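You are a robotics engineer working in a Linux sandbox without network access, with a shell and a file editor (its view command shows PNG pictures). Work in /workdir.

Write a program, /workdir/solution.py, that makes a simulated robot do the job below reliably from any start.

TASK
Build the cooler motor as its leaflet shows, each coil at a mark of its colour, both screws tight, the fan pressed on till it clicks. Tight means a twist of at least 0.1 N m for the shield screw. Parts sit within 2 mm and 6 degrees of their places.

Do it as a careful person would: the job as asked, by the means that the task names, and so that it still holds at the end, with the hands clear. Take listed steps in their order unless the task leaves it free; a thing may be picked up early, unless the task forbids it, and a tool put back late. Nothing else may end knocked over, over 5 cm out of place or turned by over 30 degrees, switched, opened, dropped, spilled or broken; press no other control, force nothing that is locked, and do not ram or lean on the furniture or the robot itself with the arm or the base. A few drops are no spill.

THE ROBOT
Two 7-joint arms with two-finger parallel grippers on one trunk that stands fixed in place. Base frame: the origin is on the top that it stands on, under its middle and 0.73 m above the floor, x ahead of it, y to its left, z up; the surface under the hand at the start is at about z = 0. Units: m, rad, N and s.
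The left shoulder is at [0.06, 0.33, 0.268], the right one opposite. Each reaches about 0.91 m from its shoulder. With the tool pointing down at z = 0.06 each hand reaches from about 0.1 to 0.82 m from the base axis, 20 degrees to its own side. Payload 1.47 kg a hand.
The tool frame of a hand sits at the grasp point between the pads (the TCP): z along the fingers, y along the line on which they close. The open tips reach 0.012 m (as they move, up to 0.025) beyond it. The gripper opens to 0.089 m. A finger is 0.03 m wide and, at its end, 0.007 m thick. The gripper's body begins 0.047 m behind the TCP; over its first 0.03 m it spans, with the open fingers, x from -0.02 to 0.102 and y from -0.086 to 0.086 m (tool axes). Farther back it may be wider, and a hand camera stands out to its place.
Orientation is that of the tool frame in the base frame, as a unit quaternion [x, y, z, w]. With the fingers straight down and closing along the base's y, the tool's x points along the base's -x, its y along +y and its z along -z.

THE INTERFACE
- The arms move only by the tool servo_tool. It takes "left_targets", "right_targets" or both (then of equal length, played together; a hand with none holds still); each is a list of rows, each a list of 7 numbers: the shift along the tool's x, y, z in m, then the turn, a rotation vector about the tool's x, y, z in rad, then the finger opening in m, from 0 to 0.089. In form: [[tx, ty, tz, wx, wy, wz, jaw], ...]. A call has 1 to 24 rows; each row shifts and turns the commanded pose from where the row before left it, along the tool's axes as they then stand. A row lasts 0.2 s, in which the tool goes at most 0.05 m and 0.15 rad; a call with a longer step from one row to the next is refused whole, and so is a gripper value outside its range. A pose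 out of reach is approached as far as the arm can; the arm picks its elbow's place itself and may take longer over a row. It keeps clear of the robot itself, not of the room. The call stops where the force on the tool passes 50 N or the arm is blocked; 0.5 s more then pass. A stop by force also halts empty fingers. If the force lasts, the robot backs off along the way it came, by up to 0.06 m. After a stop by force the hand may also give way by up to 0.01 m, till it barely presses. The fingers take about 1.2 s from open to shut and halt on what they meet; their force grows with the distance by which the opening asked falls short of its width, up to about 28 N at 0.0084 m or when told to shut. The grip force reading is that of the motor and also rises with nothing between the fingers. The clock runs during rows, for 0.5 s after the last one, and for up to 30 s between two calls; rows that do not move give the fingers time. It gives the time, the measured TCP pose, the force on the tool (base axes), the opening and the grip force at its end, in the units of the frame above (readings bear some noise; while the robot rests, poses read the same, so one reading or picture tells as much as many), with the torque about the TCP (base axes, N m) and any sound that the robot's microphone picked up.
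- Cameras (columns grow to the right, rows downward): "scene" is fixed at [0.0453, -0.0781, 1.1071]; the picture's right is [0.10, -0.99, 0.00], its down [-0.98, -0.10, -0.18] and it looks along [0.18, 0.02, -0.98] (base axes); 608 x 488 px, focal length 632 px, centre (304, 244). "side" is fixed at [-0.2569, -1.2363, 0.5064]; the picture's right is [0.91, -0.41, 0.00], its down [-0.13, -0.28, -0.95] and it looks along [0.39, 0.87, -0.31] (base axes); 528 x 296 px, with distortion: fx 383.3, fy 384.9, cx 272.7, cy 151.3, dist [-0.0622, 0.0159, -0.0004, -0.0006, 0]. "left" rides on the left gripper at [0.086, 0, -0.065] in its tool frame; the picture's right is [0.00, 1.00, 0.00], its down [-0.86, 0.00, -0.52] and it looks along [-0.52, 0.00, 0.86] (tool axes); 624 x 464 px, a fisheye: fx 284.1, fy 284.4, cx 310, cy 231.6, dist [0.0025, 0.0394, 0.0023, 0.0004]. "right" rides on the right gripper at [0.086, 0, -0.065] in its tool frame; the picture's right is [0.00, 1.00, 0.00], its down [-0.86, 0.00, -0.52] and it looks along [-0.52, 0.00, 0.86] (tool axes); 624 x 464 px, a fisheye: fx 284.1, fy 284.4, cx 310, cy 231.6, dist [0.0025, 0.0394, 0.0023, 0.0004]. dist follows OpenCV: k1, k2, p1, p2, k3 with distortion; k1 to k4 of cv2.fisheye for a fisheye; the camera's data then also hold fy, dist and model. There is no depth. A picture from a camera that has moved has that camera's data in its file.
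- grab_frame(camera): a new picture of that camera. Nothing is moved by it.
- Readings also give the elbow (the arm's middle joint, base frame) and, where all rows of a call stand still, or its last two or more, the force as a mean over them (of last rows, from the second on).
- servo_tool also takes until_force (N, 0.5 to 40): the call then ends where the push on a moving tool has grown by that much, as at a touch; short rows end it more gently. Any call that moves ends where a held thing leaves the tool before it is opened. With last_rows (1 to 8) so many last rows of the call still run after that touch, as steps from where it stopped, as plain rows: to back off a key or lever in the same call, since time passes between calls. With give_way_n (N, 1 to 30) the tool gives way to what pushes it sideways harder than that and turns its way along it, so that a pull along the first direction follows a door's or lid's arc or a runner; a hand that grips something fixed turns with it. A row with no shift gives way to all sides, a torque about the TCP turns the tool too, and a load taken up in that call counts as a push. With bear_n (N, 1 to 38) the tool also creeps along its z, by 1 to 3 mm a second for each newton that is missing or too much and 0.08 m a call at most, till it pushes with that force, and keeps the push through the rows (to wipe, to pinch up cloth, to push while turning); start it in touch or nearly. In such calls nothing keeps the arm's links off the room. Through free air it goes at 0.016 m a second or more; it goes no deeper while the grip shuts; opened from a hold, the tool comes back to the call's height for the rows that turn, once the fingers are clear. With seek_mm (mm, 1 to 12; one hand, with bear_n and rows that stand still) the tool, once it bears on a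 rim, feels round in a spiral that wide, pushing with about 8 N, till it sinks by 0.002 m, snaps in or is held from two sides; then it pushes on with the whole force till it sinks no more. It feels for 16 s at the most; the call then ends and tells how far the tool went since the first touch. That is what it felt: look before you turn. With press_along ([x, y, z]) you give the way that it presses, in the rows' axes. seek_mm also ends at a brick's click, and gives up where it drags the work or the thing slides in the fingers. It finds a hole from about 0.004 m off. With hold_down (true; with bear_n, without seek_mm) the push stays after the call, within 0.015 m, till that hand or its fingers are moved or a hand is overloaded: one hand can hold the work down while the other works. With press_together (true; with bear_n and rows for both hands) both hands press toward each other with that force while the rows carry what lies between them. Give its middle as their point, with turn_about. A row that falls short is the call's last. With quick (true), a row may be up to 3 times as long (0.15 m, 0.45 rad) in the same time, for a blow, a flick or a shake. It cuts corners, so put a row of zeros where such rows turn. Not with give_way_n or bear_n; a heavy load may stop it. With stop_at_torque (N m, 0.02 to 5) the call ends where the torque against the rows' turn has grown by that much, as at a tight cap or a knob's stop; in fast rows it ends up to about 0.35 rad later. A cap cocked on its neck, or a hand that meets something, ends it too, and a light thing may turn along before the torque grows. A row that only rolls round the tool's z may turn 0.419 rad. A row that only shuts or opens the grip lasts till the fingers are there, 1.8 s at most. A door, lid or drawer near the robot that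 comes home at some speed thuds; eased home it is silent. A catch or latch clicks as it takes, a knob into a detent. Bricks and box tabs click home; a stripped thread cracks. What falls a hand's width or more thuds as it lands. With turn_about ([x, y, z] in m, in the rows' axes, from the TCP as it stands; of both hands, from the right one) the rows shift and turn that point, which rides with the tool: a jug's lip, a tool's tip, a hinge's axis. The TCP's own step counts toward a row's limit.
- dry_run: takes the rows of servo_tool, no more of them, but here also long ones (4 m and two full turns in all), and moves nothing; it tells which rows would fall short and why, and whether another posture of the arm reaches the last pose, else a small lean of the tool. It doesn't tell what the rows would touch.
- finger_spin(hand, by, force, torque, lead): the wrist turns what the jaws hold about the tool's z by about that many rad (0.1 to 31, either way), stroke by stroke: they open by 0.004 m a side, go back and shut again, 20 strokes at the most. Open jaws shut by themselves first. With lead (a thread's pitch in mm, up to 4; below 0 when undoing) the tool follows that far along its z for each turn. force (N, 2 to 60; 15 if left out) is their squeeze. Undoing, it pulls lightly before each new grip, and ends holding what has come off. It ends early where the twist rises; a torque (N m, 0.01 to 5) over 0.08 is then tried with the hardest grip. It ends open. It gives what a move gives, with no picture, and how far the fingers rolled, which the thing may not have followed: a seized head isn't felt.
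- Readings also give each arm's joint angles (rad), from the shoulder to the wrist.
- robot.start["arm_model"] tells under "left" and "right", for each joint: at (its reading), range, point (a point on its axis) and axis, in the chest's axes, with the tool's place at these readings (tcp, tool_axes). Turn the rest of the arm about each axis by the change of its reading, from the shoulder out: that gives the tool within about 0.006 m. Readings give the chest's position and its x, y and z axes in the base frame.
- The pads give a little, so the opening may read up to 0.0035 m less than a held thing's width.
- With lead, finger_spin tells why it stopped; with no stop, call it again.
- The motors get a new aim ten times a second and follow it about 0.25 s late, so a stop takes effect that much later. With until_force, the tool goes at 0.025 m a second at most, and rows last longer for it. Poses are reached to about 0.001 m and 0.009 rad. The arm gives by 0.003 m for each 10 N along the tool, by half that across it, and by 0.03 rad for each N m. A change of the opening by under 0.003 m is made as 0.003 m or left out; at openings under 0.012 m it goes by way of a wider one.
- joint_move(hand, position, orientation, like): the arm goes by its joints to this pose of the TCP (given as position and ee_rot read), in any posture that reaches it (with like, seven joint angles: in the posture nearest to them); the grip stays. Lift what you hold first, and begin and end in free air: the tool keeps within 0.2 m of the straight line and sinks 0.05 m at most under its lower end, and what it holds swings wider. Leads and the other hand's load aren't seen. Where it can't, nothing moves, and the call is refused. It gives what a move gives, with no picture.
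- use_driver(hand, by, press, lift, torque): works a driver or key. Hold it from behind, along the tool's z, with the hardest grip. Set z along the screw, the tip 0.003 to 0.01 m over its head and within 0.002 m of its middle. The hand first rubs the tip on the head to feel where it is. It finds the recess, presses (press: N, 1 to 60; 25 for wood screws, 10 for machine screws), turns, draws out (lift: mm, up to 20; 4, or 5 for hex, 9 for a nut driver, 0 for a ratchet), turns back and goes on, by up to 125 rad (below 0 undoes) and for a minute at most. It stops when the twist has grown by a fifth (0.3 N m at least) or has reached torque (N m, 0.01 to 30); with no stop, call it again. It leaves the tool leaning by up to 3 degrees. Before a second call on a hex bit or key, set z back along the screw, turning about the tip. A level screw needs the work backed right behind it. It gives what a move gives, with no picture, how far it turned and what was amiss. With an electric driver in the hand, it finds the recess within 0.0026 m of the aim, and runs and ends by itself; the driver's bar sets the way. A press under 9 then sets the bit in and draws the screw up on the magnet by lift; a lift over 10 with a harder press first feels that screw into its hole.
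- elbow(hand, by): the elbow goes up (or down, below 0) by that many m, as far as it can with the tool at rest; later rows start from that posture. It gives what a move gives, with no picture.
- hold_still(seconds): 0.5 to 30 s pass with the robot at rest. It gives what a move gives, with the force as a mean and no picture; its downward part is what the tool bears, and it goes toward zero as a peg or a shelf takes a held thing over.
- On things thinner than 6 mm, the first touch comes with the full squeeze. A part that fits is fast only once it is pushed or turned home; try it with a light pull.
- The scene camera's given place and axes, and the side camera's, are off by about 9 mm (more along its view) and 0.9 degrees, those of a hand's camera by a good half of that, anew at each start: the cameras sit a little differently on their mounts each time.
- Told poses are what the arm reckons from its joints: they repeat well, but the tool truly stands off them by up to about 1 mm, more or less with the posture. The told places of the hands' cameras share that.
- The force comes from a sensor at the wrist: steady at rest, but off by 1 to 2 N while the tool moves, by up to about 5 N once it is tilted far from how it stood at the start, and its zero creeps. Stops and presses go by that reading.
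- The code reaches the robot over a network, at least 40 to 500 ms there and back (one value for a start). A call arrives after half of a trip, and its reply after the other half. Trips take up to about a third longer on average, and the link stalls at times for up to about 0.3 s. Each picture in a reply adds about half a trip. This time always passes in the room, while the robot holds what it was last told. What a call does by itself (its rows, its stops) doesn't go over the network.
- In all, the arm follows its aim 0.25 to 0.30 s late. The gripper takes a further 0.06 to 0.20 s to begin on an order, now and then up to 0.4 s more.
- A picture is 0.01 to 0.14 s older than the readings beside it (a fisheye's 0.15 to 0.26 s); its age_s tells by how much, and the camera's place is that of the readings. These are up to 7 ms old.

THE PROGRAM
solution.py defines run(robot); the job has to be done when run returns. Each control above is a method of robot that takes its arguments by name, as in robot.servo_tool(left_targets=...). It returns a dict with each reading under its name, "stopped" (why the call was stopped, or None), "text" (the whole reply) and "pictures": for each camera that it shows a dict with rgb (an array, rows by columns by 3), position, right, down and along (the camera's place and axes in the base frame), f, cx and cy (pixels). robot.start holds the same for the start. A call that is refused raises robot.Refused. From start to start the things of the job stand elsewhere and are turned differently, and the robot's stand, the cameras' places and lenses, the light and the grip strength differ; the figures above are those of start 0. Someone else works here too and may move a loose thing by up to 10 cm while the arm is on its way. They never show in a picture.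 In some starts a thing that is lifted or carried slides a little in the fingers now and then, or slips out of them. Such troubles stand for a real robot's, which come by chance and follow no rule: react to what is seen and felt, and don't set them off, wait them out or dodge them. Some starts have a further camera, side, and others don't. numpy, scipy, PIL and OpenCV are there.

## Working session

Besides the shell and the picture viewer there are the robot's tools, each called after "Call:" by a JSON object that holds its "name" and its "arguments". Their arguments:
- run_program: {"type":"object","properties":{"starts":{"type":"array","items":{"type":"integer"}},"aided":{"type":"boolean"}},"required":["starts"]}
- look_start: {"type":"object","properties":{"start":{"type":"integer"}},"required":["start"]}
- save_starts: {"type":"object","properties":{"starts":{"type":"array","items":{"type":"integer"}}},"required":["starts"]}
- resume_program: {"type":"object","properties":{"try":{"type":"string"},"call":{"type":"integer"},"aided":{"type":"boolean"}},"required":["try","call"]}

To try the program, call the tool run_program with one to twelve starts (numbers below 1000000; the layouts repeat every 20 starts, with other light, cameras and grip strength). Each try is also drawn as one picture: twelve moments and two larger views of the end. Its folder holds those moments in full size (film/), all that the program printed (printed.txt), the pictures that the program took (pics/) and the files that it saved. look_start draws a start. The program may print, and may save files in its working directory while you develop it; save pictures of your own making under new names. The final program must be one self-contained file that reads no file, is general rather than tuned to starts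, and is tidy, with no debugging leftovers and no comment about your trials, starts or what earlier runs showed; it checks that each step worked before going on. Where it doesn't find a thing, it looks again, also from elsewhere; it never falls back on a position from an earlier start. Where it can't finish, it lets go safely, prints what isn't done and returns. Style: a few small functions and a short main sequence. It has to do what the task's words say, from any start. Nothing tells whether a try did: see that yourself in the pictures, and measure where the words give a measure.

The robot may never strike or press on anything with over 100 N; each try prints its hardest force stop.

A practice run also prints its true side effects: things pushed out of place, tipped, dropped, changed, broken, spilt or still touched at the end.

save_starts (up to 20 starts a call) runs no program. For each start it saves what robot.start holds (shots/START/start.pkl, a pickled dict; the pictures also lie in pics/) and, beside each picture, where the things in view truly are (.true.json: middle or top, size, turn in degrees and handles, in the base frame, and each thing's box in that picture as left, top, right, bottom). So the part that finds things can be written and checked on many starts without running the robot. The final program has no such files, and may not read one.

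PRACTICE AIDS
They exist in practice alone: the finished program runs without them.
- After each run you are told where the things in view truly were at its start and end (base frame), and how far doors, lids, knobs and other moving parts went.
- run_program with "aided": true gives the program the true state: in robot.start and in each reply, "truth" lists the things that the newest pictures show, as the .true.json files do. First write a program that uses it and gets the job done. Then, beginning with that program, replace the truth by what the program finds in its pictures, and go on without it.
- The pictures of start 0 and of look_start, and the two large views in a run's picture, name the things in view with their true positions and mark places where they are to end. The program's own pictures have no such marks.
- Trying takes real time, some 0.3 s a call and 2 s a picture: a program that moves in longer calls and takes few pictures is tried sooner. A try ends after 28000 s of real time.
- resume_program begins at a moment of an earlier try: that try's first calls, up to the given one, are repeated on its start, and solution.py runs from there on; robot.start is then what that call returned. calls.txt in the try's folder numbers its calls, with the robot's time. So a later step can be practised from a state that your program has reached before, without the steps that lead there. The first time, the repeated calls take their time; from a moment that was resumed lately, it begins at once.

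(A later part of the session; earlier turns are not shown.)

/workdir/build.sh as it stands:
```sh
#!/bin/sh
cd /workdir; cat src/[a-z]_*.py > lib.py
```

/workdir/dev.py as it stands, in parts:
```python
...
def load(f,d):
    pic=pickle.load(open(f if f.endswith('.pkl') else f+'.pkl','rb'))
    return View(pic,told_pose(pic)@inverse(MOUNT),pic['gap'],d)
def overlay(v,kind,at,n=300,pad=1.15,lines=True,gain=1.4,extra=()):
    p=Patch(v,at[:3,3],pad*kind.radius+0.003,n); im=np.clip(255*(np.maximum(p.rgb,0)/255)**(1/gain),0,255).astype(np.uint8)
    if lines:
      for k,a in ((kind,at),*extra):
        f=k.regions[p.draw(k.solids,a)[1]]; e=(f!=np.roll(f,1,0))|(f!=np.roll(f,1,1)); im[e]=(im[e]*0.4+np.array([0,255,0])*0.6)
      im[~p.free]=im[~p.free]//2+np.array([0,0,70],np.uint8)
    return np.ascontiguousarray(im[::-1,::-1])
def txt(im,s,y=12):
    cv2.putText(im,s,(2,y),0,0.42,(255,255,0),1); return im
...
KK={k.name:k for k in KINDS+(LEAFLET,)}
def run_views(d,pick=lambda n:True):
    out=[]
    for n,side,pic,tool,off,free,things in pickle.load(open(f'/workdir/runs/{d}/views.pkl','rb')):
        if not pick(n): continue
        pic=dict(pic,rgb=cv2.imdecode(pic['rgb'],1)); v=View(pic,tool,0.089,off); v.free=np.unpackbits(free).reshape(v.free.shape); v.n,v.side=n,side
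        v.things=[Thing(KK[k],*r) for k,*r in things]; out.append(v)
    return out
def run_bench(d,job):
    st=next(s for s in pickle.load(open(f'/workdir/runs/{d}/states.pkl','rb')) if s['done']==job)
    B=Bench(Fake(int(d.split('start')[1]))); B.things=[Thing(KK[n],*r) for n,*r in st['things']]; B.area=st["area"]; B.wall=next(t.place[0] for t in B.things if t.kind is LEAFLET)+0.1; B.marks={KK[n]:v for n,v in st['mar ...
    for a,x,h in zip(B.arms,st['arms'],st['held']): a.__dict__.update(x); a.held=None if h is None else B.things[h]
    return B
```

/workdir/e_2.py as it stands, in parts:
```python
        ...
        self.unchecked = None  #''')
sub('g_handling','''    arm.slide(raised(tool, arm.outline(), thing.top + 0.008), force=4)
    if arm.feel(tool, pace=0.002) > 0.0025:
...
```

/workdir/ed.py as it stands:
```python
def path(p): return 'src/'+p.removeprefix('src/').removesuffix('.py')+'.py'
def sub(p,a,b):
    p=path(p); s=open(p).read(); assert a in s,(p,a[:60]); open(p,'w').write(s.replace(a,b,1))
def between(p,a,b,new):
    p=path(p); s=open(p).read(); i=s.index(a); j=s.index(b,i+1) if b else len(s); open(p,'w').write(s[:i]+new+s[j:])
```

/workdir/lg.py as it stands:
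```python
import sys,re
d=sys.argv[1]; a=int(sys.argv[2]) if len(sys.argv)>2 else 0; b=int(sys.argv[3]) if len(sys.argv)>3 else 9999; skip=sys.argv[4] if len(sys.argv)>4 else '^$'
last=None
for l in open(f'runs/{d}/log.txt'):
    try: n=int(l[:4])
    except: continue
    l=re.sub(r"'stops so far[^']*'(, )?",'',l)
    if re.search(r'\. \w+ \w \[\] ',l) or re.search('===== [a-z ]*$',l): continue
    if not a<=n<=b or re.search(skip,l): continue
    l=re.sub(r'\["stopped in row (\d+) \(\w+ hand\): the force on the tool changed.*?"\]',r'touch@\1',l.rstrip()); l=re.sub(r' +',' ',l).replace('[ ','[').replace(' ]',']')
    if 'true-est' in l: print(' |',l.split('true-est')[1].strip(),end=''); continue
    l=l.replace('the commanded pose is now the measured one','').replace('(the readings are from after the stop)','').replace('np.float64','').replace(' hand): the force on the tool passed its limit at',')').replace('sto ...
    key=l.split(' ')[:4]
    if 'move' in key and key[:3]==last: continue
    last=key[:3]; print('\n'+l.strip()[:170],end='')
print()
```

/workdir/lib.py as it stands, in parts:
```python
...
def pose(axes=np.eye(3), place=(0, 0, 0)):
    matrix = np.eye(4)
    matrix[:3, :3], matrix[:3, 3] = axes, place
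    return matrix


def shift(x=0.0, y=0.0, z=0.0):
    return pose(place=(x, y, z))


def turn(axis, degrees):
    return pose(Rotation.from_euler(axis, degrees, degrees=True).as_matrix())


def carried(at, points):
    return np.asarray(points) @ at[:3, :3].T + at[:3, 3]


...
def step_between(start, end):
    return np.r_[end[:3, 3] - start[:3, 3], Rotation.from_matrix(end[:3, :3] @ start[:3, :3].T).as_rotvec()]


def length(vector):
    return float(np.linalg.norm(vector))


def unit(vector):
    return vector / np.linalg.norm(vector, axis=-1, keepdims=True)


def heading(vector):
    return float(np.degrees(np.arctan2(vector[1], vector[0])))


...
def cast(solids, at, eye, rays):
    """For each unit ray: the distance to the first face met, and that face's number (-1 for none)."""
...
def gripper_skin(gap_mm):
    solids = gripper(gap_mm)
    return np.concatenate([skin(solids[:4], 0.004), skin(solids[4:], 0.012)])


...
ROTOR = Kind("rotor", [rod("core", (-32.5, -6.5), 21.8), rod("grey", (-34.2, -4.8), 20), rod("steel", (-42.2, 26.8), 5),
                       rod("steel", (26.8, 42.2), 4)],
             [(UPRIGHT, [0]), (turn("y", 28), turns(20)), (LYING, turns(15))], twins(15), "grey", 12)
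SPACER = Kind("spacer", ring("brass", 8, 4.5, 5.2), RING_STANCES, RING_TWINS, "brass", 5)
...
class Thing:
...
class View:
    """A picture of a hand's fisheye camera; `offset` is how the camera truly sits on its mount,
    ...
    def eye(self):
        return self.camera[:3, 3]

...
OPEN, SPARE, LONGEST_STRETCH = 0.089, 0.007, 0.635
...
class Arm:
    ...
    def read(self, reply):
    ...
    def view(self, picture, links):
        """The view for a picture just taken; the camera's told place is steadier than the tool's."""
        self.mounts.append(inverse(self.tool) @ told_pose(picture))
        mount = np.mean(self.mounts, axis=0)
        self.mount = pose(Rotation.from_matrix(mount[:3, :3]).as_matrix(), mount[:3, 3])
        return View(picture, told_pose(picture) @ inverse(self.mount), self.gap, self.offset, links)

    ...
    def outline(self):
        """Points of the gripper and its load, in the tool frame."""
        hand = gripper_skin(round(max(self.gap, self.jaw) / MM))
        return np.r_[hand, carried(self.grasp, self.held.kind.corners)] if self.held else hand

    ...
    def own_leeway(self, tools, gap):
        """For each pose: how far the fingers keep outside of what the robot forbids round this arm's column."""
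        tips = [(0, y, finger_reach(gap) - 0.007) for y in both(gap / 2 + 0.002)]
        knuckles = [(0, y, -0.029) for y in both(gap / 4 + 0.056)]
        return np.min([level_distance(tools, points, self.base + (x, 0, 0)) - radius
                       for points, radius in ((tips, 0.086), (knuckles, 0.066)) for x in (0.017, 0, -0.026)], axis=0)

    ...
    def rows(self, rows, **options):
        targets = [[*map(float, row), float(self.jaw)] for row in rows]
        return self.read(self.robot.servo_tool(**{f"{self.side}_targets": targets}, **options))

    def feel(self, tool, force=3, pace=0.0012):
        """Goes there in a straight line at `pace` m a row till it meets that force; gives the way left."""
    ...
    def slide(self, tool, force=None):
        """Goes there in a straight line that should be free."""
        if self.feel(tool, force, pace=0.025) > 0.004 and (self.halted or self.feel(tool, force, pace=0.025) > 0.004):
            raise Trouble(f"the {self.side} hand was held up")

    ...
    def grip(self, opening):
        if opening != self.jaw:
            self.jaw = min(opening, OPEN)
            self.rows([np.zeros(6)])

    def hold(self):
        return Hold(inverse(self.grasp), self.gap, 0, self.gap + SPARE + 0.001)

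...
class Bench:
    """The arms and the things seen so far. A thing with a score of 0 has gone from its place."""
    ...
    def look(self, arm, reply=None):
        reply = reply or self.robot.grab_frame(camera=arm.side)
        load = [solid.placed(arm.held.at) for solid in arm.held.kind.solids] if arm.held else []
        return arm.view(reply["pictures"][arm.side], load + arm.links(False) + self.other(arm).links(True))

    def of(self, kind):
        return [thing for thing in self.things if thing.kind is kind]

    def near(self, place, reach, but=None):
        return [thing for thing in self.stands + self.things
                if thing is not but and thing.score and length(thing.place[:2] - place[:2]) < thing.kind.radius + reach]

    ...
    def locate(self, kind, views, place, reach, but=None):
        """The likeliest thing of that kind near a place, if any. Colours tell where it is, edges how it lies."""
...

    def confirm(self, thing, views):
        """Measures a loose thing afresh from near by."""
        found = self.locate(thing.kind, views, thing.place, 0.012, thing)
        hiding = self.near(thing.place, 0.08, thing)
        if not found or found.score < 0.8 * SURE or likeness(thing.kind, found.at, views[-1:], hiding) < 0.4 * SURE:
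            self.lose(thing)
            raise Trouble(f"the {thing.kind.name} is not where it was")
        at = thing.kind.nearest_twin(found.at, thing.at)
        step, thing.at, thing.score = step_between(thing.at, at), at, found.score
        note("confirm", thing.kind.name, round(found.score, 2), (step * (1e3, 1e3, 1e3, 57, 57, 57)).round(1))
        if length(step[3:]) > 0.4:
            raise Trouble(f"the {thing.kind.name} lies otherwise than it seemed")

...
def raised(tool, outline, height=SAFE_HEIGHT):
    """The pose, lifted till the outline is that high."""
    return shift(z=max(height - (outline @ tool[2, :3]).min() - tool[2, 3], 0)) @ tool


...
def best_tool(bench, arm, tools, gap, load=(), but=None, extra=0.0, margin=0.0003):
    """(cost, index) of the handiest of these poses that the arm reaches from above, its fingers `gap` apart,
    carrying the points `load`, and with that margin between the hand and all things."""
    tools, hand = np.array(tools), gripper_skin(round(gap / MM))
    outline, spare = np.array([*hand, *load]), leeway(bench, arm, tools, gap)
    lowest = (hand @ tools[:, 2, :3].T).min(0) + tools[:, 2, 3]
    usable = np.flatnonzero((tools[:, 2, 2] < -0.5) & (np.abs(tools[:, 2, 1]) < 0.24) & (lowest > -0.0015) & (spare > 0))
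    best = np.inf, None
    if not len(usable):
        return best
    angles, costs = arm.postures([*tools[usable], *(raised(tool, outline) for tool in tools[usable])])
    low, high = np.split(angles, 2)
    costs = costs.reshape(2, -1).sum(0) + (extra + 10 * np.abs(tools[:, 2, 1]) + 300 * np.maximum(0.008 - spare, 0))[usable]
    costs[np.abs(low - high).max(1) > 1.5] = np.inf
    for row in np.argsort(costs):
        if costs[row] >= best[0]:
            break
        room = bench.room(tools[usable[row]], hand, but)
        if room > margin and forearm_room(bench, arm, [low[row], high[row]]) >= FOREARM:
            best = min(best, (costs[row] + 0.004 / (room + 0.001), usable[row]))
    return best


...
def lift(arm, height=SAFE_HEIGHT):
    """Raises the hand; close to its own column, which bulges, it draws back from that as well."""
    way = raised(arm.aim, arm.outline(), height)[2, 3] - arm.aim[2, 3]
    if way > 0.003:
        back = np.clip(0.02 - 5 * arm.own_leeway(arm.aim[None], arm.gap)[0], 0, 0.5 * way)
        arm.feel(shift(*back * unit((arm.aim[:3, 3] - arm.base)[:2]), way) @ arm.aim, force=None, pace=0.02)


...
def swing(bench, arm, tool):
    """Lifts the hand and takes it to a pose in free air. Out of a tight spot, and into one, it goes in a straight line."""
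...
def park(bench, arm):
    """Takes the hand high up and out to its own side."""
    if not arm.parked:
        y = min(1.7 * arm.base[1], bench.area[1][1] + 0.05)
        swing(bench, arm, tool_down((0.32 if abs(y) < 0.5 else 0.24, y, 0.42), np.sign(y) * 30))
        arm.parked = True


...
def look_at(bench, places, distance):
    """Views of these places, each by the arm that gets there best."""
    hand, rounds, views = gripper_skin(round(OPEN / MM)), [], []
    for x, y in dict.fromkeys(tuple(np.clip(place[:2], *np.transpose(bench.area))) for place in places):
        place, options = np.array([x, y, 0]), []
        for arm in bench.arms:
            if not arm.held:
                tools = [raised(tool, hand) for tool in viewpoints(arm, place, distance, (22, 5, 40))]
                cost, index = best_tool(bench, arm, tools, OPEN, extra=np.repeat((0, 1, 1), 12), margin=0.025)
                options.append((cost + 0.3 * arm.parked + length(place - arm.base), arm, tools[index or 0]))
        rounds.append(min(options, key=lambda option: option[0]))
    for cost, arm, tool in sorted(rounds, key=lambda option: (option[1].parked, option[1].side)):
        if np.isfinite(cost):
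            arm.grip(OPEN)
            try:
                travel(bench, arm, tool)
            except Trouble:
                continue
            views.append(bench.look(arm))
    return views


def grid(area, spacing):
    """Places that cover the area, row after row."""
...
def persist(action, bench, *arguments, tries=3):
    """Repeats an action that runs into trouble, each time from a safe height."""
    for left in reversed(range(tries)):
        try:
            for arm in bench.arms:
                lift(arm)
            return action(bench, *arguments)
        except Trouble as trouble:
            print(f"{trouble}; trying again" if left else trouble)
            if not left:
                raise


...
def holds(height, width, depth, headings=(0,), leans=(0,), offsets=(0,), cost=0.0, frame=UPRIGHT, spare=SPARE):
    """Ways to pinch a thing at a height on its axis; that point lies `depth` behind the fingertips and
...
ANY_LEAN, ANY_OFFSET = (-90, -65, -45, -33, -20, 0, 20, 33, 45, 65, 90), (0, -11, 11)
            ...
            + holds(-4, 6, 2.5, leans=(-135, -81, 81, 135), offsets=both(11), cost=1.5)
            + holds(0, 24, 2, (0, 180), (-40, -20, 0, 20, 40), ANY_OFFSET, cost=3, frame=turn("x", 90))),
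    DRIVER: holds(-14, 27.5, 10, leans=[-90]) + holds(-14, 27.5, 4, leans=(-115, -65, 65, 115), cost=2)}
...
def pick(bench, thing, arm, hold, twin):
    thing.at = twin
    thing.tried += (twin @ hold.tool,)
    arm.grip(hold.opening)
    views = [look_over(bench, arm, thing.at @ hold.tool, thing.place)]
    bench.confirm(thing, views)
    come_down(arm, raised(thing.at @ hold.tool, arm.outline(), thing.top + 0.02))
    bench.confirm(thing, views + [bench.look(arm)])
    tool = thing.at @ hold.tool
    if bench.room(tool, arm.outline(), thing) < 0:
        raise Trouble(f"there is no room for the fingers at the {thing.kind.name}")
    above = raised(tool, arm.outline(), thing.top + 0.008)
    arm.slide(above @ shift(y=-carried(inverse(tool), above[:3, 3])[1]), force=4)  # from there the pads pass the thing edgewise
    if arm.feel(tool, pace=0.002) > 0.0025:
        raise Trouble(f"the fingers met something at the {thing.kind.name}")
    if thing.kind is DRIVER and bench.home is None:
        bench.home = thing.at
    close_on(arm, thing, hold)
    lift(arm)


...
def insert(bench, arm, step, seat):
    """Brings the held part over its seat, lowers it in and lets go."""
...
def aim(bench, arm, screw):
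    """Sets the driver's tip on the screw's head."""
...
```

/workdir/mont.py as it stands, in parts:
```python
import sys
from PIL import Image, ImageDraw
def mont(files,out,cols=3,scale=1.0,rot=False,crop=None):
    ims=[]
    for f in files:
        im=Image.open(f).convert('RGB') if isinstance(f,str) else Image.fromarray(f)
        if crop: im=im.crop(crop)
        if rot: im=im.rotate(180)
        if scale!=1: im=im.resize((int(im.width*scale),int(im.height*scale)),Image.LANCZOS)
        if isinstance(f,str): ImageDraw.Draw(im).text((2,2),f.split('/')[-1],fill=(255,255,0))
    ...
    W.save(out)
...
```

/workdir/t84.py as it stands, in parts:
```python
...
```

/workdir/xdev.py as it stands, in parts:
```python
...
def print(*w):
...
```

View /workdir/v/a.jpg

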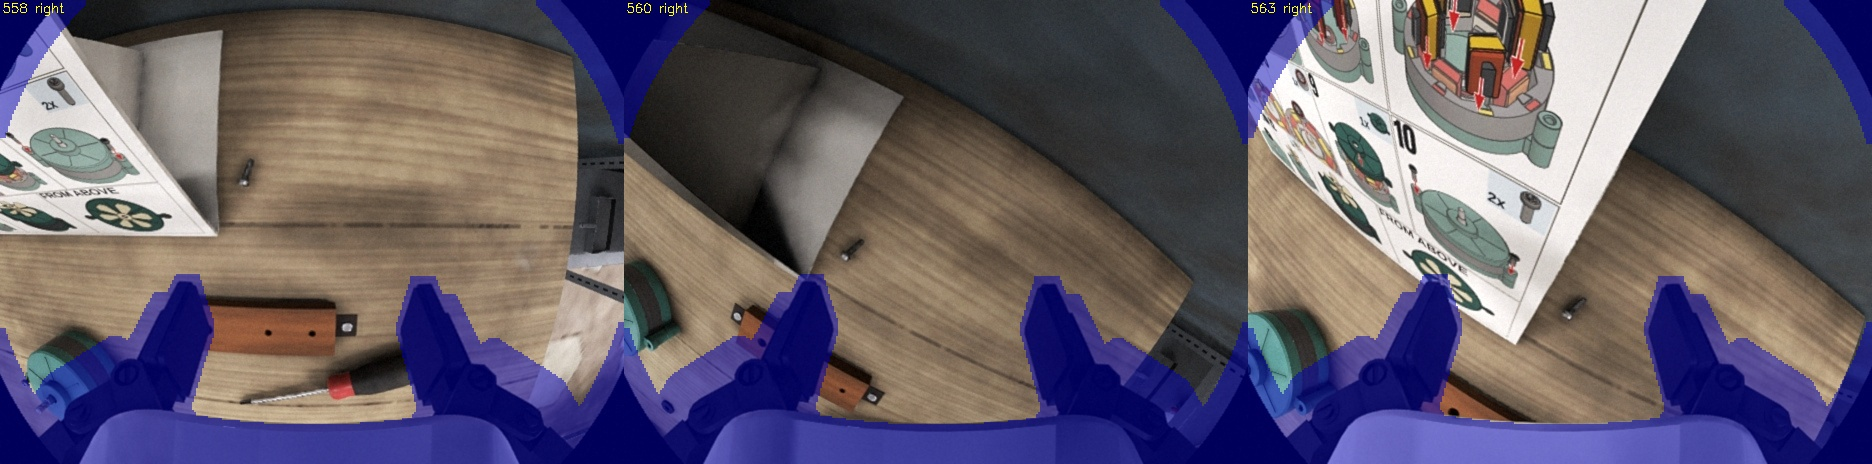

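```bash
cd /workdir && cat > e_3.py <<'EOF'
from ed import *
sub('f_moves','(lowest > -0.0015) & (spare > 0))','(lowest > -0.003) & (spare > 0))')
sub('f_moves','''    costs = costs.reshape(2, -1).sum(0) + (extra + 10 * np.abs(tools[:, 2, 1]) + 300 * np.maximum(0.008 - spare, 0))[usable]
''','''    tight = 300 * np.maximum(0.008 - spare, 0) + 1000 * np.maximum(-0.0012 - lowest, 0)
    costs = costs.reshape(2, -1).sum(0) + (extra + 10 * np.abs(tools[:, 2, 1]) + tight)[usable]
''')
sub('g_handling','''    bench.confirm(thing, views + [bench.look(arm)])
    tool = thing.at @ hold.tool
''','''    views.append(bench.look(arm))
    if not bench.hidden(thing, views[-1]):
        bench.confirm(thing, views)
    tool = raised(thing.at @ hold.tool, arm.outline(), -0.0012)
''')
sub('e_bench','''    def confirm(self, thing, views):''','''    def hidden(self, thing, view):
        """Whether other things hide much of this one in that view."""
        rays = carried(thing.at, thing.kind.corners) - view.eye
        return np.mean(np.any([cast(other.kind.solids, other.at, view.eye, unit(rays))[0] < np.linalg.norm(rays, axis=1) - 0.005
                               for other in self.near(thing.place, 0.08, thing)], axis=0)) > 0.5

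    def confirm(self, thing, views):''')
sub('g_handling','''+ holds(0, 24, 2, (0, 180), (-40, -20, 0, 20, 40), ANY_OFFSET, cost=3, frame=turn("x", 90))),''','''+ holds(0, 24, 2, (0, 180), (-40, -20, 0, 20, 40), ANY_OFFSET, cost=3, frame=turn("x", 81))),''')
EOF
python e_3.py && ./build.sh && python t84.py 2>&1 | cut -c1-200 | head -9; python - <<'EOF'
import sys; sys.path.insert(0,'/workdir')
from dev import *
V=run_views('037_start78',lambda n:n in (421,424))
for v in V: print(v.n,repr(v.tool), [t.place for t in v.things if t.kind is SPACER])
EOF
sed -n '/^ 42[4-9]/p' runs/037_start78/log.txt | cut -c1-260; cat x_probe2.py | head -30 | cut -c1-200
```

```text
037_start47
(5.2, 'leaflet', 40, 24, np.float64(-2.0), array([ 0.02,  0.18, -0.98]), array([-0.23, -0.96, -0.18]), 0.2)
(5.0, 'leaflet', 41, 24, np.float64(-1.9), array([ 0.11,  0.33, -0.94]), array([-0.29, -0.89, -0.34]), 0.3)
(4.3, 'leaflet', 31, 24, np.float64(-1.2), array([ 0.34,  0.79, -0.51]), array([0.28, 0.43, 0.86]), 0.6)
(4.1, 'leaflet', 44, 24, np.float64(-0.7), array([ 0.08,  0.24, -0.97]), array([-0.34, -0.91, -0.26]), 0.2)
(3.4, 'leaflet', 37, 24, np.float64(0.5), array([ 0.28,  0.77, -0.58]), array([0.2 , 0.54, 0.82]), 0.6)
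(3.0, 'leaflet', 49, 24, np.float64(-1.6), array([ 0.04,  0.16, -0.99]), array([-0.38, -0.91, -0.17]), 0.2)
(2.7, 'leaflet', 28, 24, np.float64(-1.9), array([ 0.3 ,  0.75, -0.59]), array([0.35, 0.49, 0.8 ]), 0.6)
(1.4, 'leaflet', 25, 24, np.float64(-2.7), array([ 0.25,  0.71, -0.65]), array([0.4 , 0.54, 0.74]), 0.5)
421 array([[ 0.3828,  0.8839, -0.2686,  0.1134],
       [ 0.726 , -0.4676, -0.5043, -0.2543],
       [-0.5714, -0.002 , -0.8207,  0.1436],
       [ 0.    ,  0.    ,  0.    ,  1.    ]]) [array([ 0.1101, -0.261 ,  0.0045])]
424 array([[ 0.3662,  0.8942, -0.2575,  0.1131],
       [ 0.7342, -0.4477, -0.5104, -0.2567],
       [-0.5717, -0.0022, -0.8205,  0.0528],
       [ 0.    ,  0.    ,  0.    ,  1.    ]]) [array([ 0.1101, -0.2631,  0.0045])]
 424 confirm spacer 0.37 [ 0.   0.1 -0.   0.   0.  -1.8]
 424       true-est [ 0.8 -0.   0.5] yaw -45.0 62 tilt 0
 427 gap 16.0 16.0
 428    . servo_tool r ["right hand out of reach, approached as far as the arm can: row 1 (row 1: the arm would meet the robot's body; short by 0.016 m and 0.0 rad)"] [-1.5  0.5  0.5]
 429    . servo_tool r ["right hand out of reach, approached as far as the arm can: row 1 (row 1: the arm would meet the robot's body; short by 0.019 m and 0.0 rad)"] [-1.3  0.6  0.4]

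import pickle,builtins
def note(*w): pass
def run(robot):
    B=Bench(robot); L,R=B.arms; out=[]; seed=int(abs(robot.start['left_position'][0])*1e4); rng=np.random.default_rng(seed)
    B.things.append(Thing(LEAFLET,shift(0.58,0,0.132),1)); B.things.append(Thing(LEAFLET,shift(0.58,-0.3,0.132),1))
    def dry(A,tools,jaws):
        way=[A.aim]+tools; rows=[[*map(float,step_between(np.eye(4),inverse(a)@b)),float(j)] for a,b,j in zip(way,way[1:],jaws)]
        try: return robot.dry_run(**{A.side+'_targets':rows})['text']
        except robot.Refused as e: return 'REFUSED '+str(e)
    park(B,L); park(B,R)
    # the case of the leaning pick
    def P(p,x,z): x,z=unit(np.array(x)),unit(np.array(z)); y=unit(np.cross(z,x)); return pose(np.c_[np.cross(y,z),y,z],p)
    hi=P([0.474,-0.108,0.148],[0.57,0.3,0.77],[0.68,0.34,-0.64]); lo=P([0.461,-0.114,0.06],[0.61,0.2,0.77],[0.73,0.24,-0.64])
    goal=pose(Rotation.from_quat([0.69,0.68,-0.19,0.19]).as_matrix(),[0.357,0.018,0.155])
    if seed%2:
        keep=B.things; B.things=[]
        swing(B,R,hi); print('hi',R.angles); R.slide(shift(z=0.088)@lo); print(R.angles); R.slide(shift(z=0.02)@lo); print('lo',R.angles); R.grip(0.011); lift(R); print('lifted',R.angles,R.tool[:3,3])
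        print(dry(R,[goal],[0.011]))
        mid=pose(Rotation.from_quat([0.85,0.51,0.09,-0.08]).as_matrix(),[0.284,-0.051,0.342]); print(dry(R,[mid],[0.011]))
        ok=R.jump(mid,R.postures([mid])[0][0]); print('mid',ok,R.angles)
        try: swing(B,R,goal); print('goal',R.angles)
        except Trouble as e: print(e,R.angles)
        B.things=keep; R.grip(OPEN); park(B,R)
    cases=[]
    while len(cases)<70:
        A=B.arms[len(cases)>=35]; kind=[RED_COIL,RED_COIL,SPACER,SLINGER,SCREW][rng.integers(5)]
        a=np.radians(rng.uniform(-40,130))*-np.sign(A.base[1]); r=rng.uniform(0.084,0.15)
        at=kind.resting(shift(*(A.base+r*np.array([np.cos(a),np.sin(a),0])))@turn('z',rng.uniform(0,360))@kind.stances[0][0])
        hs=HOLDS[kind]+SHIFTING_HOLDS[kind]; h=hs[rng.integers(len(hs))]; tool=at@kind.twins[rng.integers(len(kind.twins))]@h.tool
```

```bash
cd /workdir && cat > x_probe3.py <<'EOF'


def note(*w): pass
def run(robot):
    np.set_printoptions(precision=4,suppress=True,linewidth=200)
    B=Bench(robot); L,R=B.arms
    def dry(A,tools,jaws):
        way=[A.aim]+tools; rows=[[*map(float,step_between(np.eye(4),inverse(a)@b)),float(j)] for a,b,j in zip(way,way[1:],jaws)]
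        try: t=robot.dry_run(**{A.side+'_targets':rows})['text']
        except robot.Refused as e: return 'REFUSED '+str(e)
        m=re.findall(r'row (\d+)[^;]*; short by ([\d.]+)',t); return m or ('body' in t and t[:200]) or 'ok'
    park(B,L)
    M=np.array([[0.3662,0.8942,-0.2575,0.1131],[0.7342,-0.4477,-0.5104,-0.2567],[-0.5717,-0.0022,-0.8205,0.0528],[0,0,0,1]])
    hov=pose(Rotation.from_matrix(M[:3,:3]).as_matrix(),M[:3,3]); low=raised(shift(z=-.05)@hov,gripper_skin(89),0.001)
    print('low',low[:3,3],'leeway',R.own_leeway(low[None],OPEN),R.own_leeway(low[None],0.016))
    swing(B,R,shift(z=.09)@hov); R.slide(low,force=5); R.grip(0.016); print(R.tool[:3,3],R.gap,R.angles)
    out=unit((low[:3,3]-R.base)*(1,1,0)); h=heading(out)
    for az in (0,-30,30,-60,60):
        print('az',az,[(el,d,dry(R,[shift(*(turn('z',h+az)@turn('y',-el))[:3,0]*d)@R.aim],[0.016])) for el in (0,20,45,70) for d in (0.003,0.02)])
    print('back',[(d,dry(R,[R.aim@shift(z=-d)],[0.016])) for d in (0.003,0.02,0.045)])
    print('jaw open',dry(R,[shift(z=.02)@R.aim],[0.089]))
    for el in (70,45,20,3):
        for d in (0.003,0.02):
            before=R.tool.copy(); goal=shift(*(turn('z',h)@turn('y',-el))[:3,0]*d)@R.aim
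            r=R.rows([step_between(np.eye(4),inverse(R.aim)@goal)]); print('real',el,d,((R.tool-before)[:3,3]*1e3).round(1),[l[:170] for l in r['text'].split('\n') if 'reach' in l or 'command' in l])
            R.aim=R.tool
            if length((R.tool-before)[:3,3])>0.002:
                R.grip(OPEN); R.feel(low,None,0.02); R.grip(0.016); print('   again',((R.tool-low)[:3,3]*1e3).round(1))
    R.grip(OPEN); lift(R)
EOF
cat lib.py x_probe3.py > solution.py; python -c "import ast;ast.parse(open('solution.py').read())"
```

```text
(no output)
```

Call:
{"name": "run_program", "arguments": {"starts": [0], "aided": true}}

```text
start 0: the program ran to its end; ended at 93 s after 82 calls; force stops 0; side effects: none; picture: runs/038_start0/film.png
truly, at the start (base frame, m): blued spring washer middle [0.24, -0.272, 0.015], turned -90.0 degrees; sealed motor bearing middle [0.24, -0.327, 0.018], turned -90.0 degrees; red pole coil middle [0.259, 0.05, 0.02], turned -99.0 degrees; yellow pole coil middle [0.316, 0.023, 0.02], turned -43.0 degrees; red pole coil middle [0.092, 0.008, 0.02], turned -97.0 degrees; yellow pole coil middle [0.289, 0.103, 0.02], turned -35.0 degrees; red pole coil middle [0.155, 0.179, 0.02], turned -37.0 degrees; yellow pole coil middle [0.307, 0.202, 0.02], turned -12.0 degrees; red pole coil middle [0.163, 0.232, 0.02], turned 83.0 degrees; yellow pole coil middle [0.224, 0.175, 0.02], turned -178.0 degrees; cage rotor middle [0.527, -0.387, 0.042], turned -80.0 degrees; brass rotor spacer middle [0.171, -0.457, 0.005], turned -79.0 degrees; sealed motor bearing middle [0.24, -0.383, 0.018], turned -90.0 degrees; upper motor shield middle [0.435, 0.075, 0.013], turned -10.0 degrees; black water slinger middle [0.483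, -0.156, 0.003], turned -38.0 degrees; shield screw middle [0.334, -0.278, 0.004], turned 94.0 degrees
truly, at the end (base frame, m): blued spring washer middle [0.24, -0.272, 0.015], turned -90.0 degrees; sealed motor bearing middle [0.24, -0.327, 0.018], turned -90.0 degrees; red pole coil middle [0.259, 0.05, 0.02], turned -99.0 degrees; yellow pole coil middle [0.316, 0.023, 0.02], turned -43.0 degrees; red pole coil middle [0.092, 0.008, 0.02], turned -97.0 degrees; yellow pole coil middle [0.289, 0.103, 0.02], turned -35.0 degrees; red pole coil middle [0.155, 0.179, 0.02], turned -37.0 degrees; yellow pole coil middle [0.307, 0.202, 0.02], turned -12.0 degrees; red pole coil middle [0.163, 0.232, 0.02], turned 83.0 degrees; yellow pole coil middle [0.224, 0.175, 0.02], turned -178.0 degrees; cage rotor middle [0.527, -0.387, 0.042], turned -80.0 degrees; brass rotor spacer middle [0.171, -0.457, 0.005], turned -79.0 degrees; sealed motor bearing middle [0.24, -0.383, 0.018], turned -90.0 degrees; upper motor shield middle [0.435, 0.075, 0.013], turned -10.0 degrees; black water slinger middle [0.483, -0.156, 0.003], turned -38.0 degrees; shield screw middle [0.334, -0.278, 0.004], turned 94.0 degrees
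low [ 0.1131 -0.2567  0.0242] leeway [0.005] [-0.0141]
[ 0.1158 -0.2547  0.0293] 0.0159 [ 0.99  -0.276  0.044  3.033 -0.038  0.986 -0.045]
az 0 [(0, 0.003, 'ok'), (0, 0.02, 'ok'), (20, 0.003, 'ok'), (20, 0.02, 'ok'), (45, 0.003, 'ok'), (45, 0.02, 'ok'), (70, 0.003, 'ok'), (70, 0.02, [('1', '0.014')])]
az -30 [(0, 0.003, 'ok'), (0, 0.02, 'ok'), (20, 0.003, 'ok'), (20, 0.02, 'ok'), (45, 0.003, 'ok'), (45, 0.02, 'ok'), (70, 0.003, 'ok'), (70, 0.02, [('1', '0.015')])]
az 30 [(0, 0.003, 'ok'), (0, 0.02, 'ok'), (20, 0.003, 'ok'), (20, 0.02, 'ok'), (45, 0.003, 'ok'), (45, 0.02, 'ok'), (70, 0.003, 'ok'), (70, 0.02, [('1', '0.012')])]
az -60 [(0, 0.003, 'ok'), (0, 0.02, 'ok'), (20, 0.003, 'ok'), (20, 0.02, 'ok'), (45, 0.003, 'ok'), (45, 0.02, [('1', '0.012')]), (70, 0.003, 'ok'), (70, 0.02, [('1', '0.016')])]
az 60 [(0, 0.003, 'ok'), (0, 0.02, 'ok'), (20, 0.003, 'ok'), (20, 0.02, 'ok'), (45, 0.003, 'ok'), (45, 0.02, 'ok'), (70, 0.003, 'ok'), (70, 0.02, [('1', '0.015')])]
back [(0.003, 'ok'), (0.02, 'ok'), (0.045, 'ok')]
jaw open [('1', '0.017')]
real 70 0.003 [1.1 1.4 2.9] []
   again [2.5 1.5 5.1]
real 70 0.02 [0.9 1.2 4.4] ["right hand out of reach, approached as far as the arm can: row 1 (row 1: the arm would meet the robot's body; short by 0.015 m and 0.0 rad)"]
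   again [1.9 1.8 5.2]
real 45 0.003 [1.4 1.9 2. ] []
   again [2.  2.8 5.4]
real 45 0.02 [ 8.5 11.7 13.4] []
   again [3.  2.5 5. ]
real 20 0.003 [1.9 2.4 1.1] []
   again [0.9 2.3 5.2]
real 20 0.02 [11.5 15.3  7. ] []
   again [1.4 3.1 5.2]
real 3 0.003 [ 2.   2.3 -0.1] []
   again [1.6 2.7 5. ]
real 3 0.02 [12.5 17.   0.6] []
   again [0.6 1.6 5.2]
```

```bash
cd /workdir; for s in 50 78 74; do n=$(grep 'passed its limit' runs/037_start$s/log.txt | head -1 | awk '{print $1}'); echo "--- $s $n"; python lg.py 037_start$s $((n-8)) $((n+6)) 'track|true-est' | cut -c1-200; done; grep -c REFUSED runs/037_*/log.txt | tr '\n' ' '; grep -h '!!' runs/037_*/log.txt | sed 's/^ *[0-9]* !! //; s/; trying again//' | sort | uniq -c | sort -rn
```

```text
--- 50 86

79 held washer [-0. 0.1 1.3 0.1 0. -0.1]
82 held washer [-0. -0.3 -1. -0.1 0. 0.]
86 . servo_tool l ['row 6 (left) 50 N ; the commanded pose is now the mea'] [0.9 -0.4 0.7]
86 left -2.1 [0.6 -0.3]
92 . servo_tool l touch@12 [0.3 0. 0.2]
92 proud 0.3
--- 78 106

99 held bearing [-0. -0.2 1.2 -0.3 0. 0.8]
102 held bearing [-0. -0.1 0.3 0.1 -0. 0.1]
106 . servo_tool r ['row 10 (right) 50 N ; the commanded pose is now the m'] [0.2 0.3 1.2]
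106 left -2.0 [-0.3 -1.2]
112 . servo_tool r touch@14 [-0.2 -0.3 1.2]
112 proud 0.0
--- 74 178

170 held red coil [-0.1 0.3 0.5 0.2 -0. -0.8]
173 held red coil [-0. 0.1 1.1 -0.3 -0. 0.6]
177 left -2.9 [0.2 -0.4]
178 . servo_tool l ['row 1 (left) 50 N ; the commanded pose is now the mea'] [0.6 -0.7 -0.1]
183 . servo_tool l touch@13 [0.3 0. 2.8]
183 proud 0.0
184 ===== job 4 t 484.3 real 1203 cpu 160
runs/037_start47/log.txt:0 runs/037_start50/log.txt:25 runs/037_start60/log.txt:0 runs/037_start61/log.txt:0 runs/037_start63/log.txt:3 runs/037_start65/log.txt:2 runs/037_start66/log.txt:2 runs/037_start68/log.txt:1 runs/037_start74/log.txt:1 runs/037_start76/log.txt:0 runs/037_start77/log.txt:1 runs/037_start78/log.txt:0      17 the right arm finds no way
     13 the screw is not tight yet
     11 neither hand gets at the screw or its place
      8 the screw is not where it was
      6 the rotor lies otherwise than it seemed
      5 The motor is built.
      4 the yellow coil slipped out
      4 the rotor slipped out
      3 the yellow coil is not where it was
      3 the red coil slipped out
      2 the screw slipped out
      2 no screw is to be seen
      1 there is no room for the fingers at the washer
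      1 there is no room for the fingers at the screw
      1 there is no room for the fingers at the red coil
      1 the slinger is not where it was
      1 the red coil is not where it was
      1 the driver slipped out
      1 the bearing slipped out
      1 Not done: spacer, bearing, shield, screw, screw, tightening the screws, slinger, fan
      1 Not done: screw, tightening the screws, slinger, fan
```

```bash
cd /workdir && python lg.py 037_start74 545 665 'track|held|gap|touch@|hop' | cut -c1-210 | head -50; grep -h -v -E "touch@|changed by|torque grew|heard|left the tool|it sank|seek" runs/037_*/log.txt | grep '   \. ' | sed 's/^ *[0-9]* *\. //; s/[0-9.]\+/#/g; s/\] \[.*//' | cut -c1-150 | sort | uniq -c | sort -rn | head -20
```

```text
550 . servo_tool r touch@15 [1.1 -0.1 1.2]
550 proud -0.7
551 ===== job 11 t 1370.7 real 2571 cpu 318
552 move rotor 0.8 ('right', 0.0)
555 confirm rotor 0.88 [-0.8 -0.9 0. -0. 0. 5.] | [0.7 0.6 -0.2] yaw 179.0 51 tilt 0
558 confirm rotor 0.81 [-0.2 0. 0. -0. 0. 3.6] | [0.9 0.6 -0.2] yaw 179.0 55 tilt 0
562 !! the rotor slipped out; trying again
571 rotor grey 10 [(0.356, -0.197, 0.76)]
571 move rotor inf None
575 confirm rotor 0.67 [-1.2 -2.2 -0. 4.8 2.6 -0.4] | [2.9 1.7 0.2] yaw -108.0 136 tilt 90
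578 confirm rotor 0.73 [3.8 0.6 -0. -6.4 -6.2 -1.6] | [-0.9 1.2 0.2] yaw -108.0 -49 tilt 90
582 !! the rotor slipped out; trying again
592 rotor grey 7 [(0.317, -0.29, 0.56)]
592 move rotor inf None
595 confirm rotor 0.56 [3.9 -3. 0. -0. -3.8 0.5] | [0.6 1.7 0.2] yaw 142.0 -83 tilt 90
598 confirm rotor 0.5 [5.7 11.5 17.8 -41.1 44.1 -6.7] | [-5.1 -9.8 -17.6] yaw 142.0 -138 tilt 90
598 !! the rotor lies otherwise than it seemed; trying again
599 move rotor 3.7 ('left', 1.7)
602 confirm rotor 0.61 [-8.6 -8.8 -17.8 45.5 -41.2 6.3] | [3.5 -1. 0.2] yaw 142.0 -23 tilt 90
602 !! the rotor lies otherwise than it seemed; trying again
602 move rotor inf None
605 confirm rotor 0.65 [1.2 -0.8 0. -4.9 0.1 0.7] | [2.3 -0.1 0.2] yaw 142.0 -120 tilt 90
608 confirm rotor 0.5 [8.1 8.9 17.8 -40.4 40.6 -7.5] | [-5.8 -9. -17.6] yaw 142.0 -138 tilt 90
608 !! the rotor lies otherwise than it seemed; trying again
609 move rotor 4.6 ('right', 2.5)
613 confirm rotor 0.6 [-9.5 -9.4 -17.8 42.4 -40.7 6.9] | [3.6 0.4 0.2] yaw 142.0 -30 tilt 90
613 !! the rotor lies otherwise than it seemed; trying again
613 move rotor inf None
616 confirm rotor 0.58 [3.4 -0.6 -0. 0.5 -1.8 -2.8] | [0.3 1. 0.2] yaw 142.0 -112 tilt 90
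619 confirm rotor 0.5 [0.7 -0.3 -0. -0.8 0.8 12.8] | [-0.4 1.3 0.2] yaw 142.0 -112 tilt 90 | [-1.1 1.5 0.3] yaw 141.0 -98 tilt 92
628 . servo_tool l touch@13 [0.4 -0.1 -2.9]
630 move rotor 5.7 ('left', 2.5)
634 confirm rotor 0.62 [13. -0.1 -0. -1.1 -2. 46.2] | [-14. 3.1 0.2] yaw 146.0 174 tilt 90
634 !! the rotor lies otherwise than it seemed; trying again
634 move rotor inf None
638 confirm rotor 0.65 [-14.2 -0.3 -0. 1. 3.6 -47.2] | [0.2 3.4 0.2] yaw 146.0 -17 tilt 90
638 !! the rotor lies otherwise than it seemed; trying again
638 move rotor 6.5 ('left', 2.5)
641 confirm rotor 0.65 [-2.2 4.8 -0. 4.1 -4.6 1.1] | [2.4 -1.4 0.2] yaw 146.0 -123 tilt 90
644 confirm rotor 0.76 [0.7 -4.4 -0. -9.2 -1. -4.1] | [1.6 3. 0.2] yaw 146.0 130 tilt 90 | [0.2 -0.1 -2.6] yaw 77.0 -60 tilt 2 | [1.3 -0.3 -2.2] yaw 77.0 -59 tilt 2
656 . servo_tool l touch@23 [0.3 0.3 -2.5]
656 left 23.3 [0.3 0.]
657 . servo_tool l touch@3 [0.3 0.7 -2.5]
657 left 23.3 [0.4 -0.4]
659 . servo_tool l touch@4 [0.2 0.4 -1.4]
659 left 1.8 [-0.1 0.1]
665 . servo_tool l touch@14 [0.4 0.2 1.2]
665 proud -0.0
     68 servo_tool r ["right hand out of reach, approached as far as the arm can: row # (row #: the arm would meet the robot's body; short by # m and # rad)"
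      5 servo_tool l ['the left tool went since the first touch: [-#, #, -#]'
      2 servo_tool l ['stopped in row # (left hand): the force on the tool passed its limit at # N (the readings are from after the stop); the commanded pose 
      1 servo_tool r ['the right tool went since the first touch: [-#, #, -#]'
      1 servo_tool r ['the right tool went since the first touch: [#, #, -#]'
      1 servo_tool r ['stopped in row # (right hand): the force on the tool passed its limit at # N (the readings are from after the stop); the commanded pose
      1 servo_tool l ['the left tool went since the first touch: [-#, -#, -#]'
```

```bash
cd /workdir && cat > t85.py <<'EOF'
from dev import *
import lib,sys
lib.note=lambda *a: None
d='037_start74'; ns=[575,578,595,598,602,608,634,638,641]
V=run_views(d,lambda n:570<n<650); ims=[]; ims2=[]
for v,w in zip(V,V[1:]):
    if v.n in ns:
        th=[t for t in w.things if t.kind is ROTOR][0]
        ims.append(txt(overlay(v,ROTOR,th.at,210,lines=False),str(v.n))); ims2.append(overlay(v,ROTOR,th.at,210))
cv2.imwrite('v/a.jpg',np.vstack([np.hstack(ims),np.hstack(ims2)])[...,::-1])
EOF
python t85.py
```

```text
Traceback (most recent call last):
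  File "/workdir/t85.py", line 8, in <module>
    th=[t for t in w.things if t.kind is ROTOR][0]
       ~~~~~~~~~~~~~~~~~~~~~~~~~~~~~~~~~~~~~~~~^^^
IndexError: list index out of range
```

View /workdir/v/a.jpg

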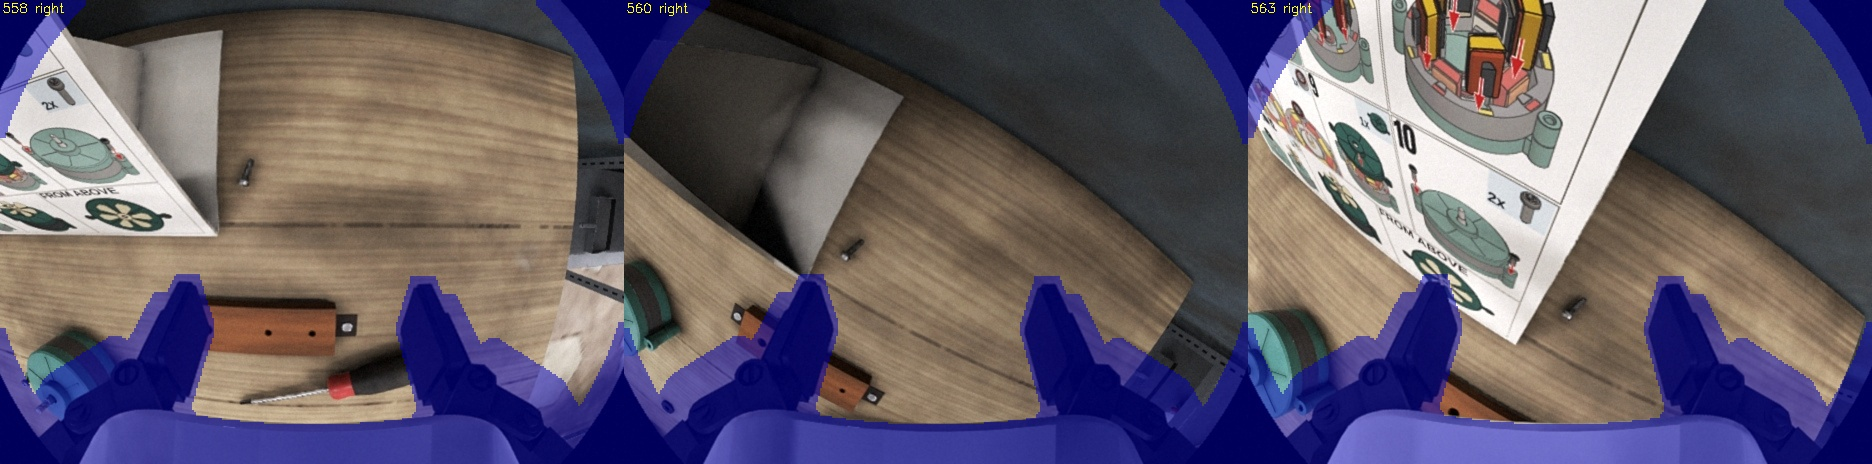

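```bash
cd /workdir && sed -i 's/th=\[t for t in w.things if t.kind is ROTOR\]\[0\]/th=[t for t in w.things+v.things if t.kind is ROTOR][0]/' t85.py && python t85.py && echo ok
```

```text
ok
```

View /workdir/v/a.jpg

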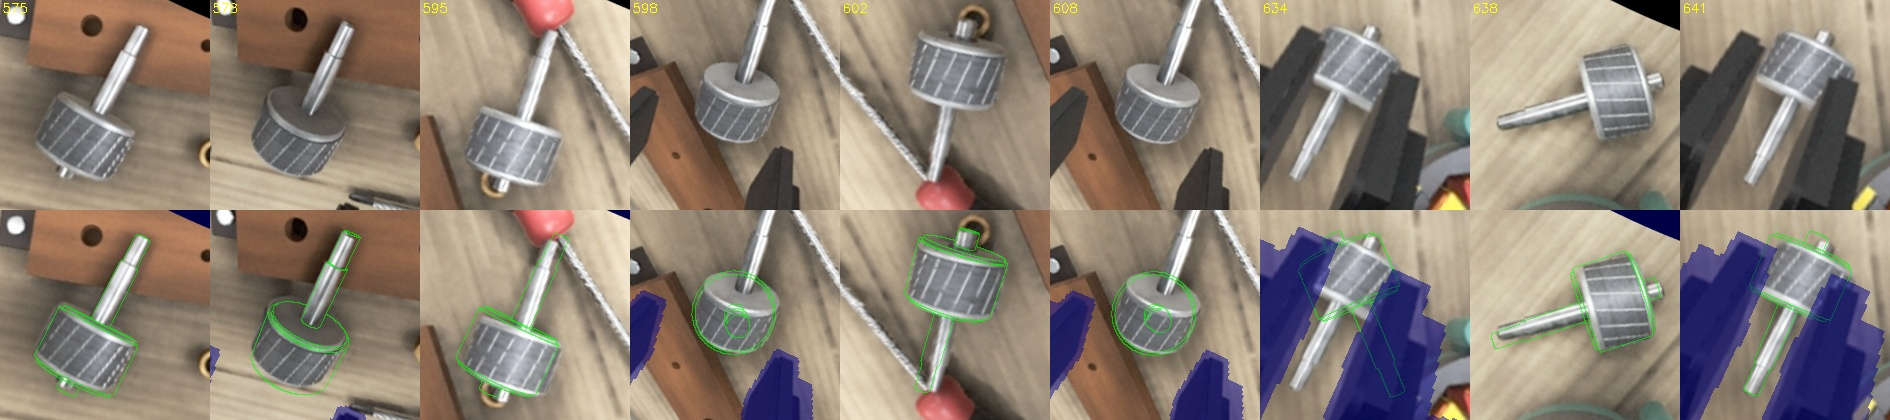

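```bash
cd /workdir && cat > t86.py <<'EOF'
from dev import *
import lib,re,sys,os
lib.note=lambda *a: None
if not os.path.exists('rotor_cases.pkl'):
    C=[]
    for d in ('034_start56','037_start74','037_start76','037_start66','037_start50','034_start50','037_start60','037_start61'):
        L=open(f'runs/{d}/log.txt').read().split('\n'); cs=[]
        for l,m in zip(L,L[1:]):
            if 'confirm rotor' in l and 'true-est' in m: cs.append((int(l[:4]),np.array(m.split('[')[1].split(']')[0].split(),float),float(m.split('yaw')[1].split()[0]),float(m.split('tilt')[1])))
        raw=pickle.load(open(f'runs/{d}/views.pkl','rb')); ns=[c[0] for c in cs]
        for n,off,yaw,tilt in cs:
            i=next(i for i,v in enumerate(raw) if v[0]==n); nxt=[t for t in raw[i+1][6] if t[0]=='rotor']
            two=raw[i-1][0] in ns and raw[i-1][0]==n-3 and raw[i][3][2,3]<raw[i-1][3][2,3]-.02
            true=nxt[0][1][:3,3]+off/1e3 if nxt and raw[i+1][0]<=n+4 else (C[-1][2] if two else None)
            if true is not None and two and length(true-C[-1][2])>.01: true=C[-1][2]
            if true is not None: C.append((d,[raw[i-1],raw[i]] if two else [raw[i]],true,yaw,tilt))
    pickle.dump(C,open('rotor_cases.pkl','wb'))
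def mk(r):
    n,side,pic,tool,off,free,things=r; pic=dict(pic,rgb=cv2.imdecode(pic['rgb'],1)); v=View(pic,tool,0.089,off); v.free=np.unpackbits(free).reshape(v.free.shape); v.n=n; v.things=[Thing(KK[k],*x) for k,*x in things]; return v
B=run_bench('037_start74',1); errs=[]; t0=time.process_time(); ims=[]
for d,raws,true,yaw,tilt in pickle.load(open('rotor_cases.pkl','rb')):
    vs=[mk(r) for r in raws]; B.things=vs[-1].things; th=B.of(ROTOR)[0]
    f=B.locate(ROTOR,vs,th.place,.012,th); e=(f.place-true)*1e3; ft=np.degrees(np.arccos(np.clip(f.at[2,2],-1,1)))
    dy=(heading(f.at[:3,2])-yaw+45)%90-45 if tilt>10 else 0
    errs.append(length(e)); ims.append(txt(overlay(vs[-1],ROTOR,f.at,170),f'{vs[-1].n} {len(vs)} {length(e):.1f}'))
    print(f"{d[9:]}:{vs[-1].n}/{len(vs)} t{tilt:.0f}>{ft:.0f} e{length(e):.1f} y{dy:.0f} s{f.score:.2f}",end=' | ',flush=True)
print(); print('median',np.median(errs),'>4mm',np.sum(np.array(errs)>4),len(errs),'cpu',(time.process_time()-t0)/len(errs))
while len(ims)%11: ims.append(ims[0]*0)
cv2.imwrite('v/a.jpg',np.vstack([np.hstack(ims[i:i+11]) for i in range(0,len(ims),11)])[...,::-1])
EOF
timeout 550 python t86.py
```

```text
Traceback (most recent call last):
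  File "/workdir/t86.py", line 12, in <module>
    i=next(i for i,v in enumerate(raw) if v[0]==n); nxt=[t for t in raw[i+1][6] if t[0]=='rotor']
                                                                    ~~~^^^^^
IndexError: list index out of range
```

```bash
cd /workdir && sed -i "s/for n,off,yaw,tilt in cs:/for n,off,yaw,tilt in [c for c in cs if c[0]<raw[-1][0]]:/" t86.py && timeout 550 python t86.py
```

```text
56:376/1 t90>93 e1.6 y1 s0.76 | 56:379/1 t90>88 e4.4 y0 s0.67 | 56:382/1 t90>92 e2.5 y1 s0.72 | 56:398/1 t90>93 e2.2 y-0 s0.63 | 56:401/1 t90>88 e4.5 y1 s0.69 | 56:403/1 t90>26 e19.9 y17 s0.42 | 56:405/1 t90>87 e4.4 y-0 s0.77 | 56:408/1 t90>92 e2.7 y-1 s0.72 | 56:411/2 t90>87 e2.7 y-1 s0.68 | 56:426/1 t90>93 e2.5 y-2 s0.60 | 74:555/1 t0>0 e0.9 y0 s0.88 | 74:575/1 t90>96 e3.4 y1 s0.68 | 74:578/2 t90>88 e1.5 y-1 s0.72 | 74:595/1 t90>88 e1.8 y-6 s0.55 | 74:598/2 t90>28 e20.8 y-15 s0.49 | 74:602/1 t90>89 e3.9 y-5 s0.57 | 74:605/1 t90>85 e2.3 y-3 s0.65 | 74:608/2 t90>28 e20.6 y-12 s0.51 | 74:613/1 t90>87 e3.6 y-3 s0.59 | 74:616/1 t90>89 e1.0 y-6 s0.59 | 74:619/2 t90>87 e1.4 y7 s0.50 | 74:634/1 t90>89 e14.3 y-40 s0.61 | 74:638/1 t90>90 e3.4 y3 s0.65 | 74:641/1 t90>96 e2.8 y4 s0.65 | 74:644/2 t90>88 e3.4 y0 s0.77 | 76:416/1 t90>92 e0.3 y2 s0.73 | 76:419/2 t90>90 e0.5 y0 s0.50 | 76:437/1 t90>94 e3.0 y4 s0.55 | 76:440/2 t90>90 e1.9 y-4 s0.66 | 76:455/1 t90>90 e1.9 y-2 s0.69 | 76:458/2 t90>90 e1.8 y-2 s0.72 | 66:383/1 t0>0 e1.1 y0 s0.63 | 66:402/1 t90>89 e4.4 y-1 s0.69 | 66:405/2 t90>87 e2.4 y1 s0.74 | 50:473/1 t31>28 e1.8 y-9 s0.64 | 50:476/2 t31>28 e1.8 y-10 s0.65 | 50:425/1 t31>28 e2.2 y-14 s0.67 | 50:428/2 t31>27 e2.2 y-14 s0.66 | 60:394/1 t0>0 e1.9 y0 s0.86 | 61:346/1 t0>0 e0.9 y0 s0.87 | 
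median 2.3459560877065595 >4mm 8 40 cpu 1.975485832575
```

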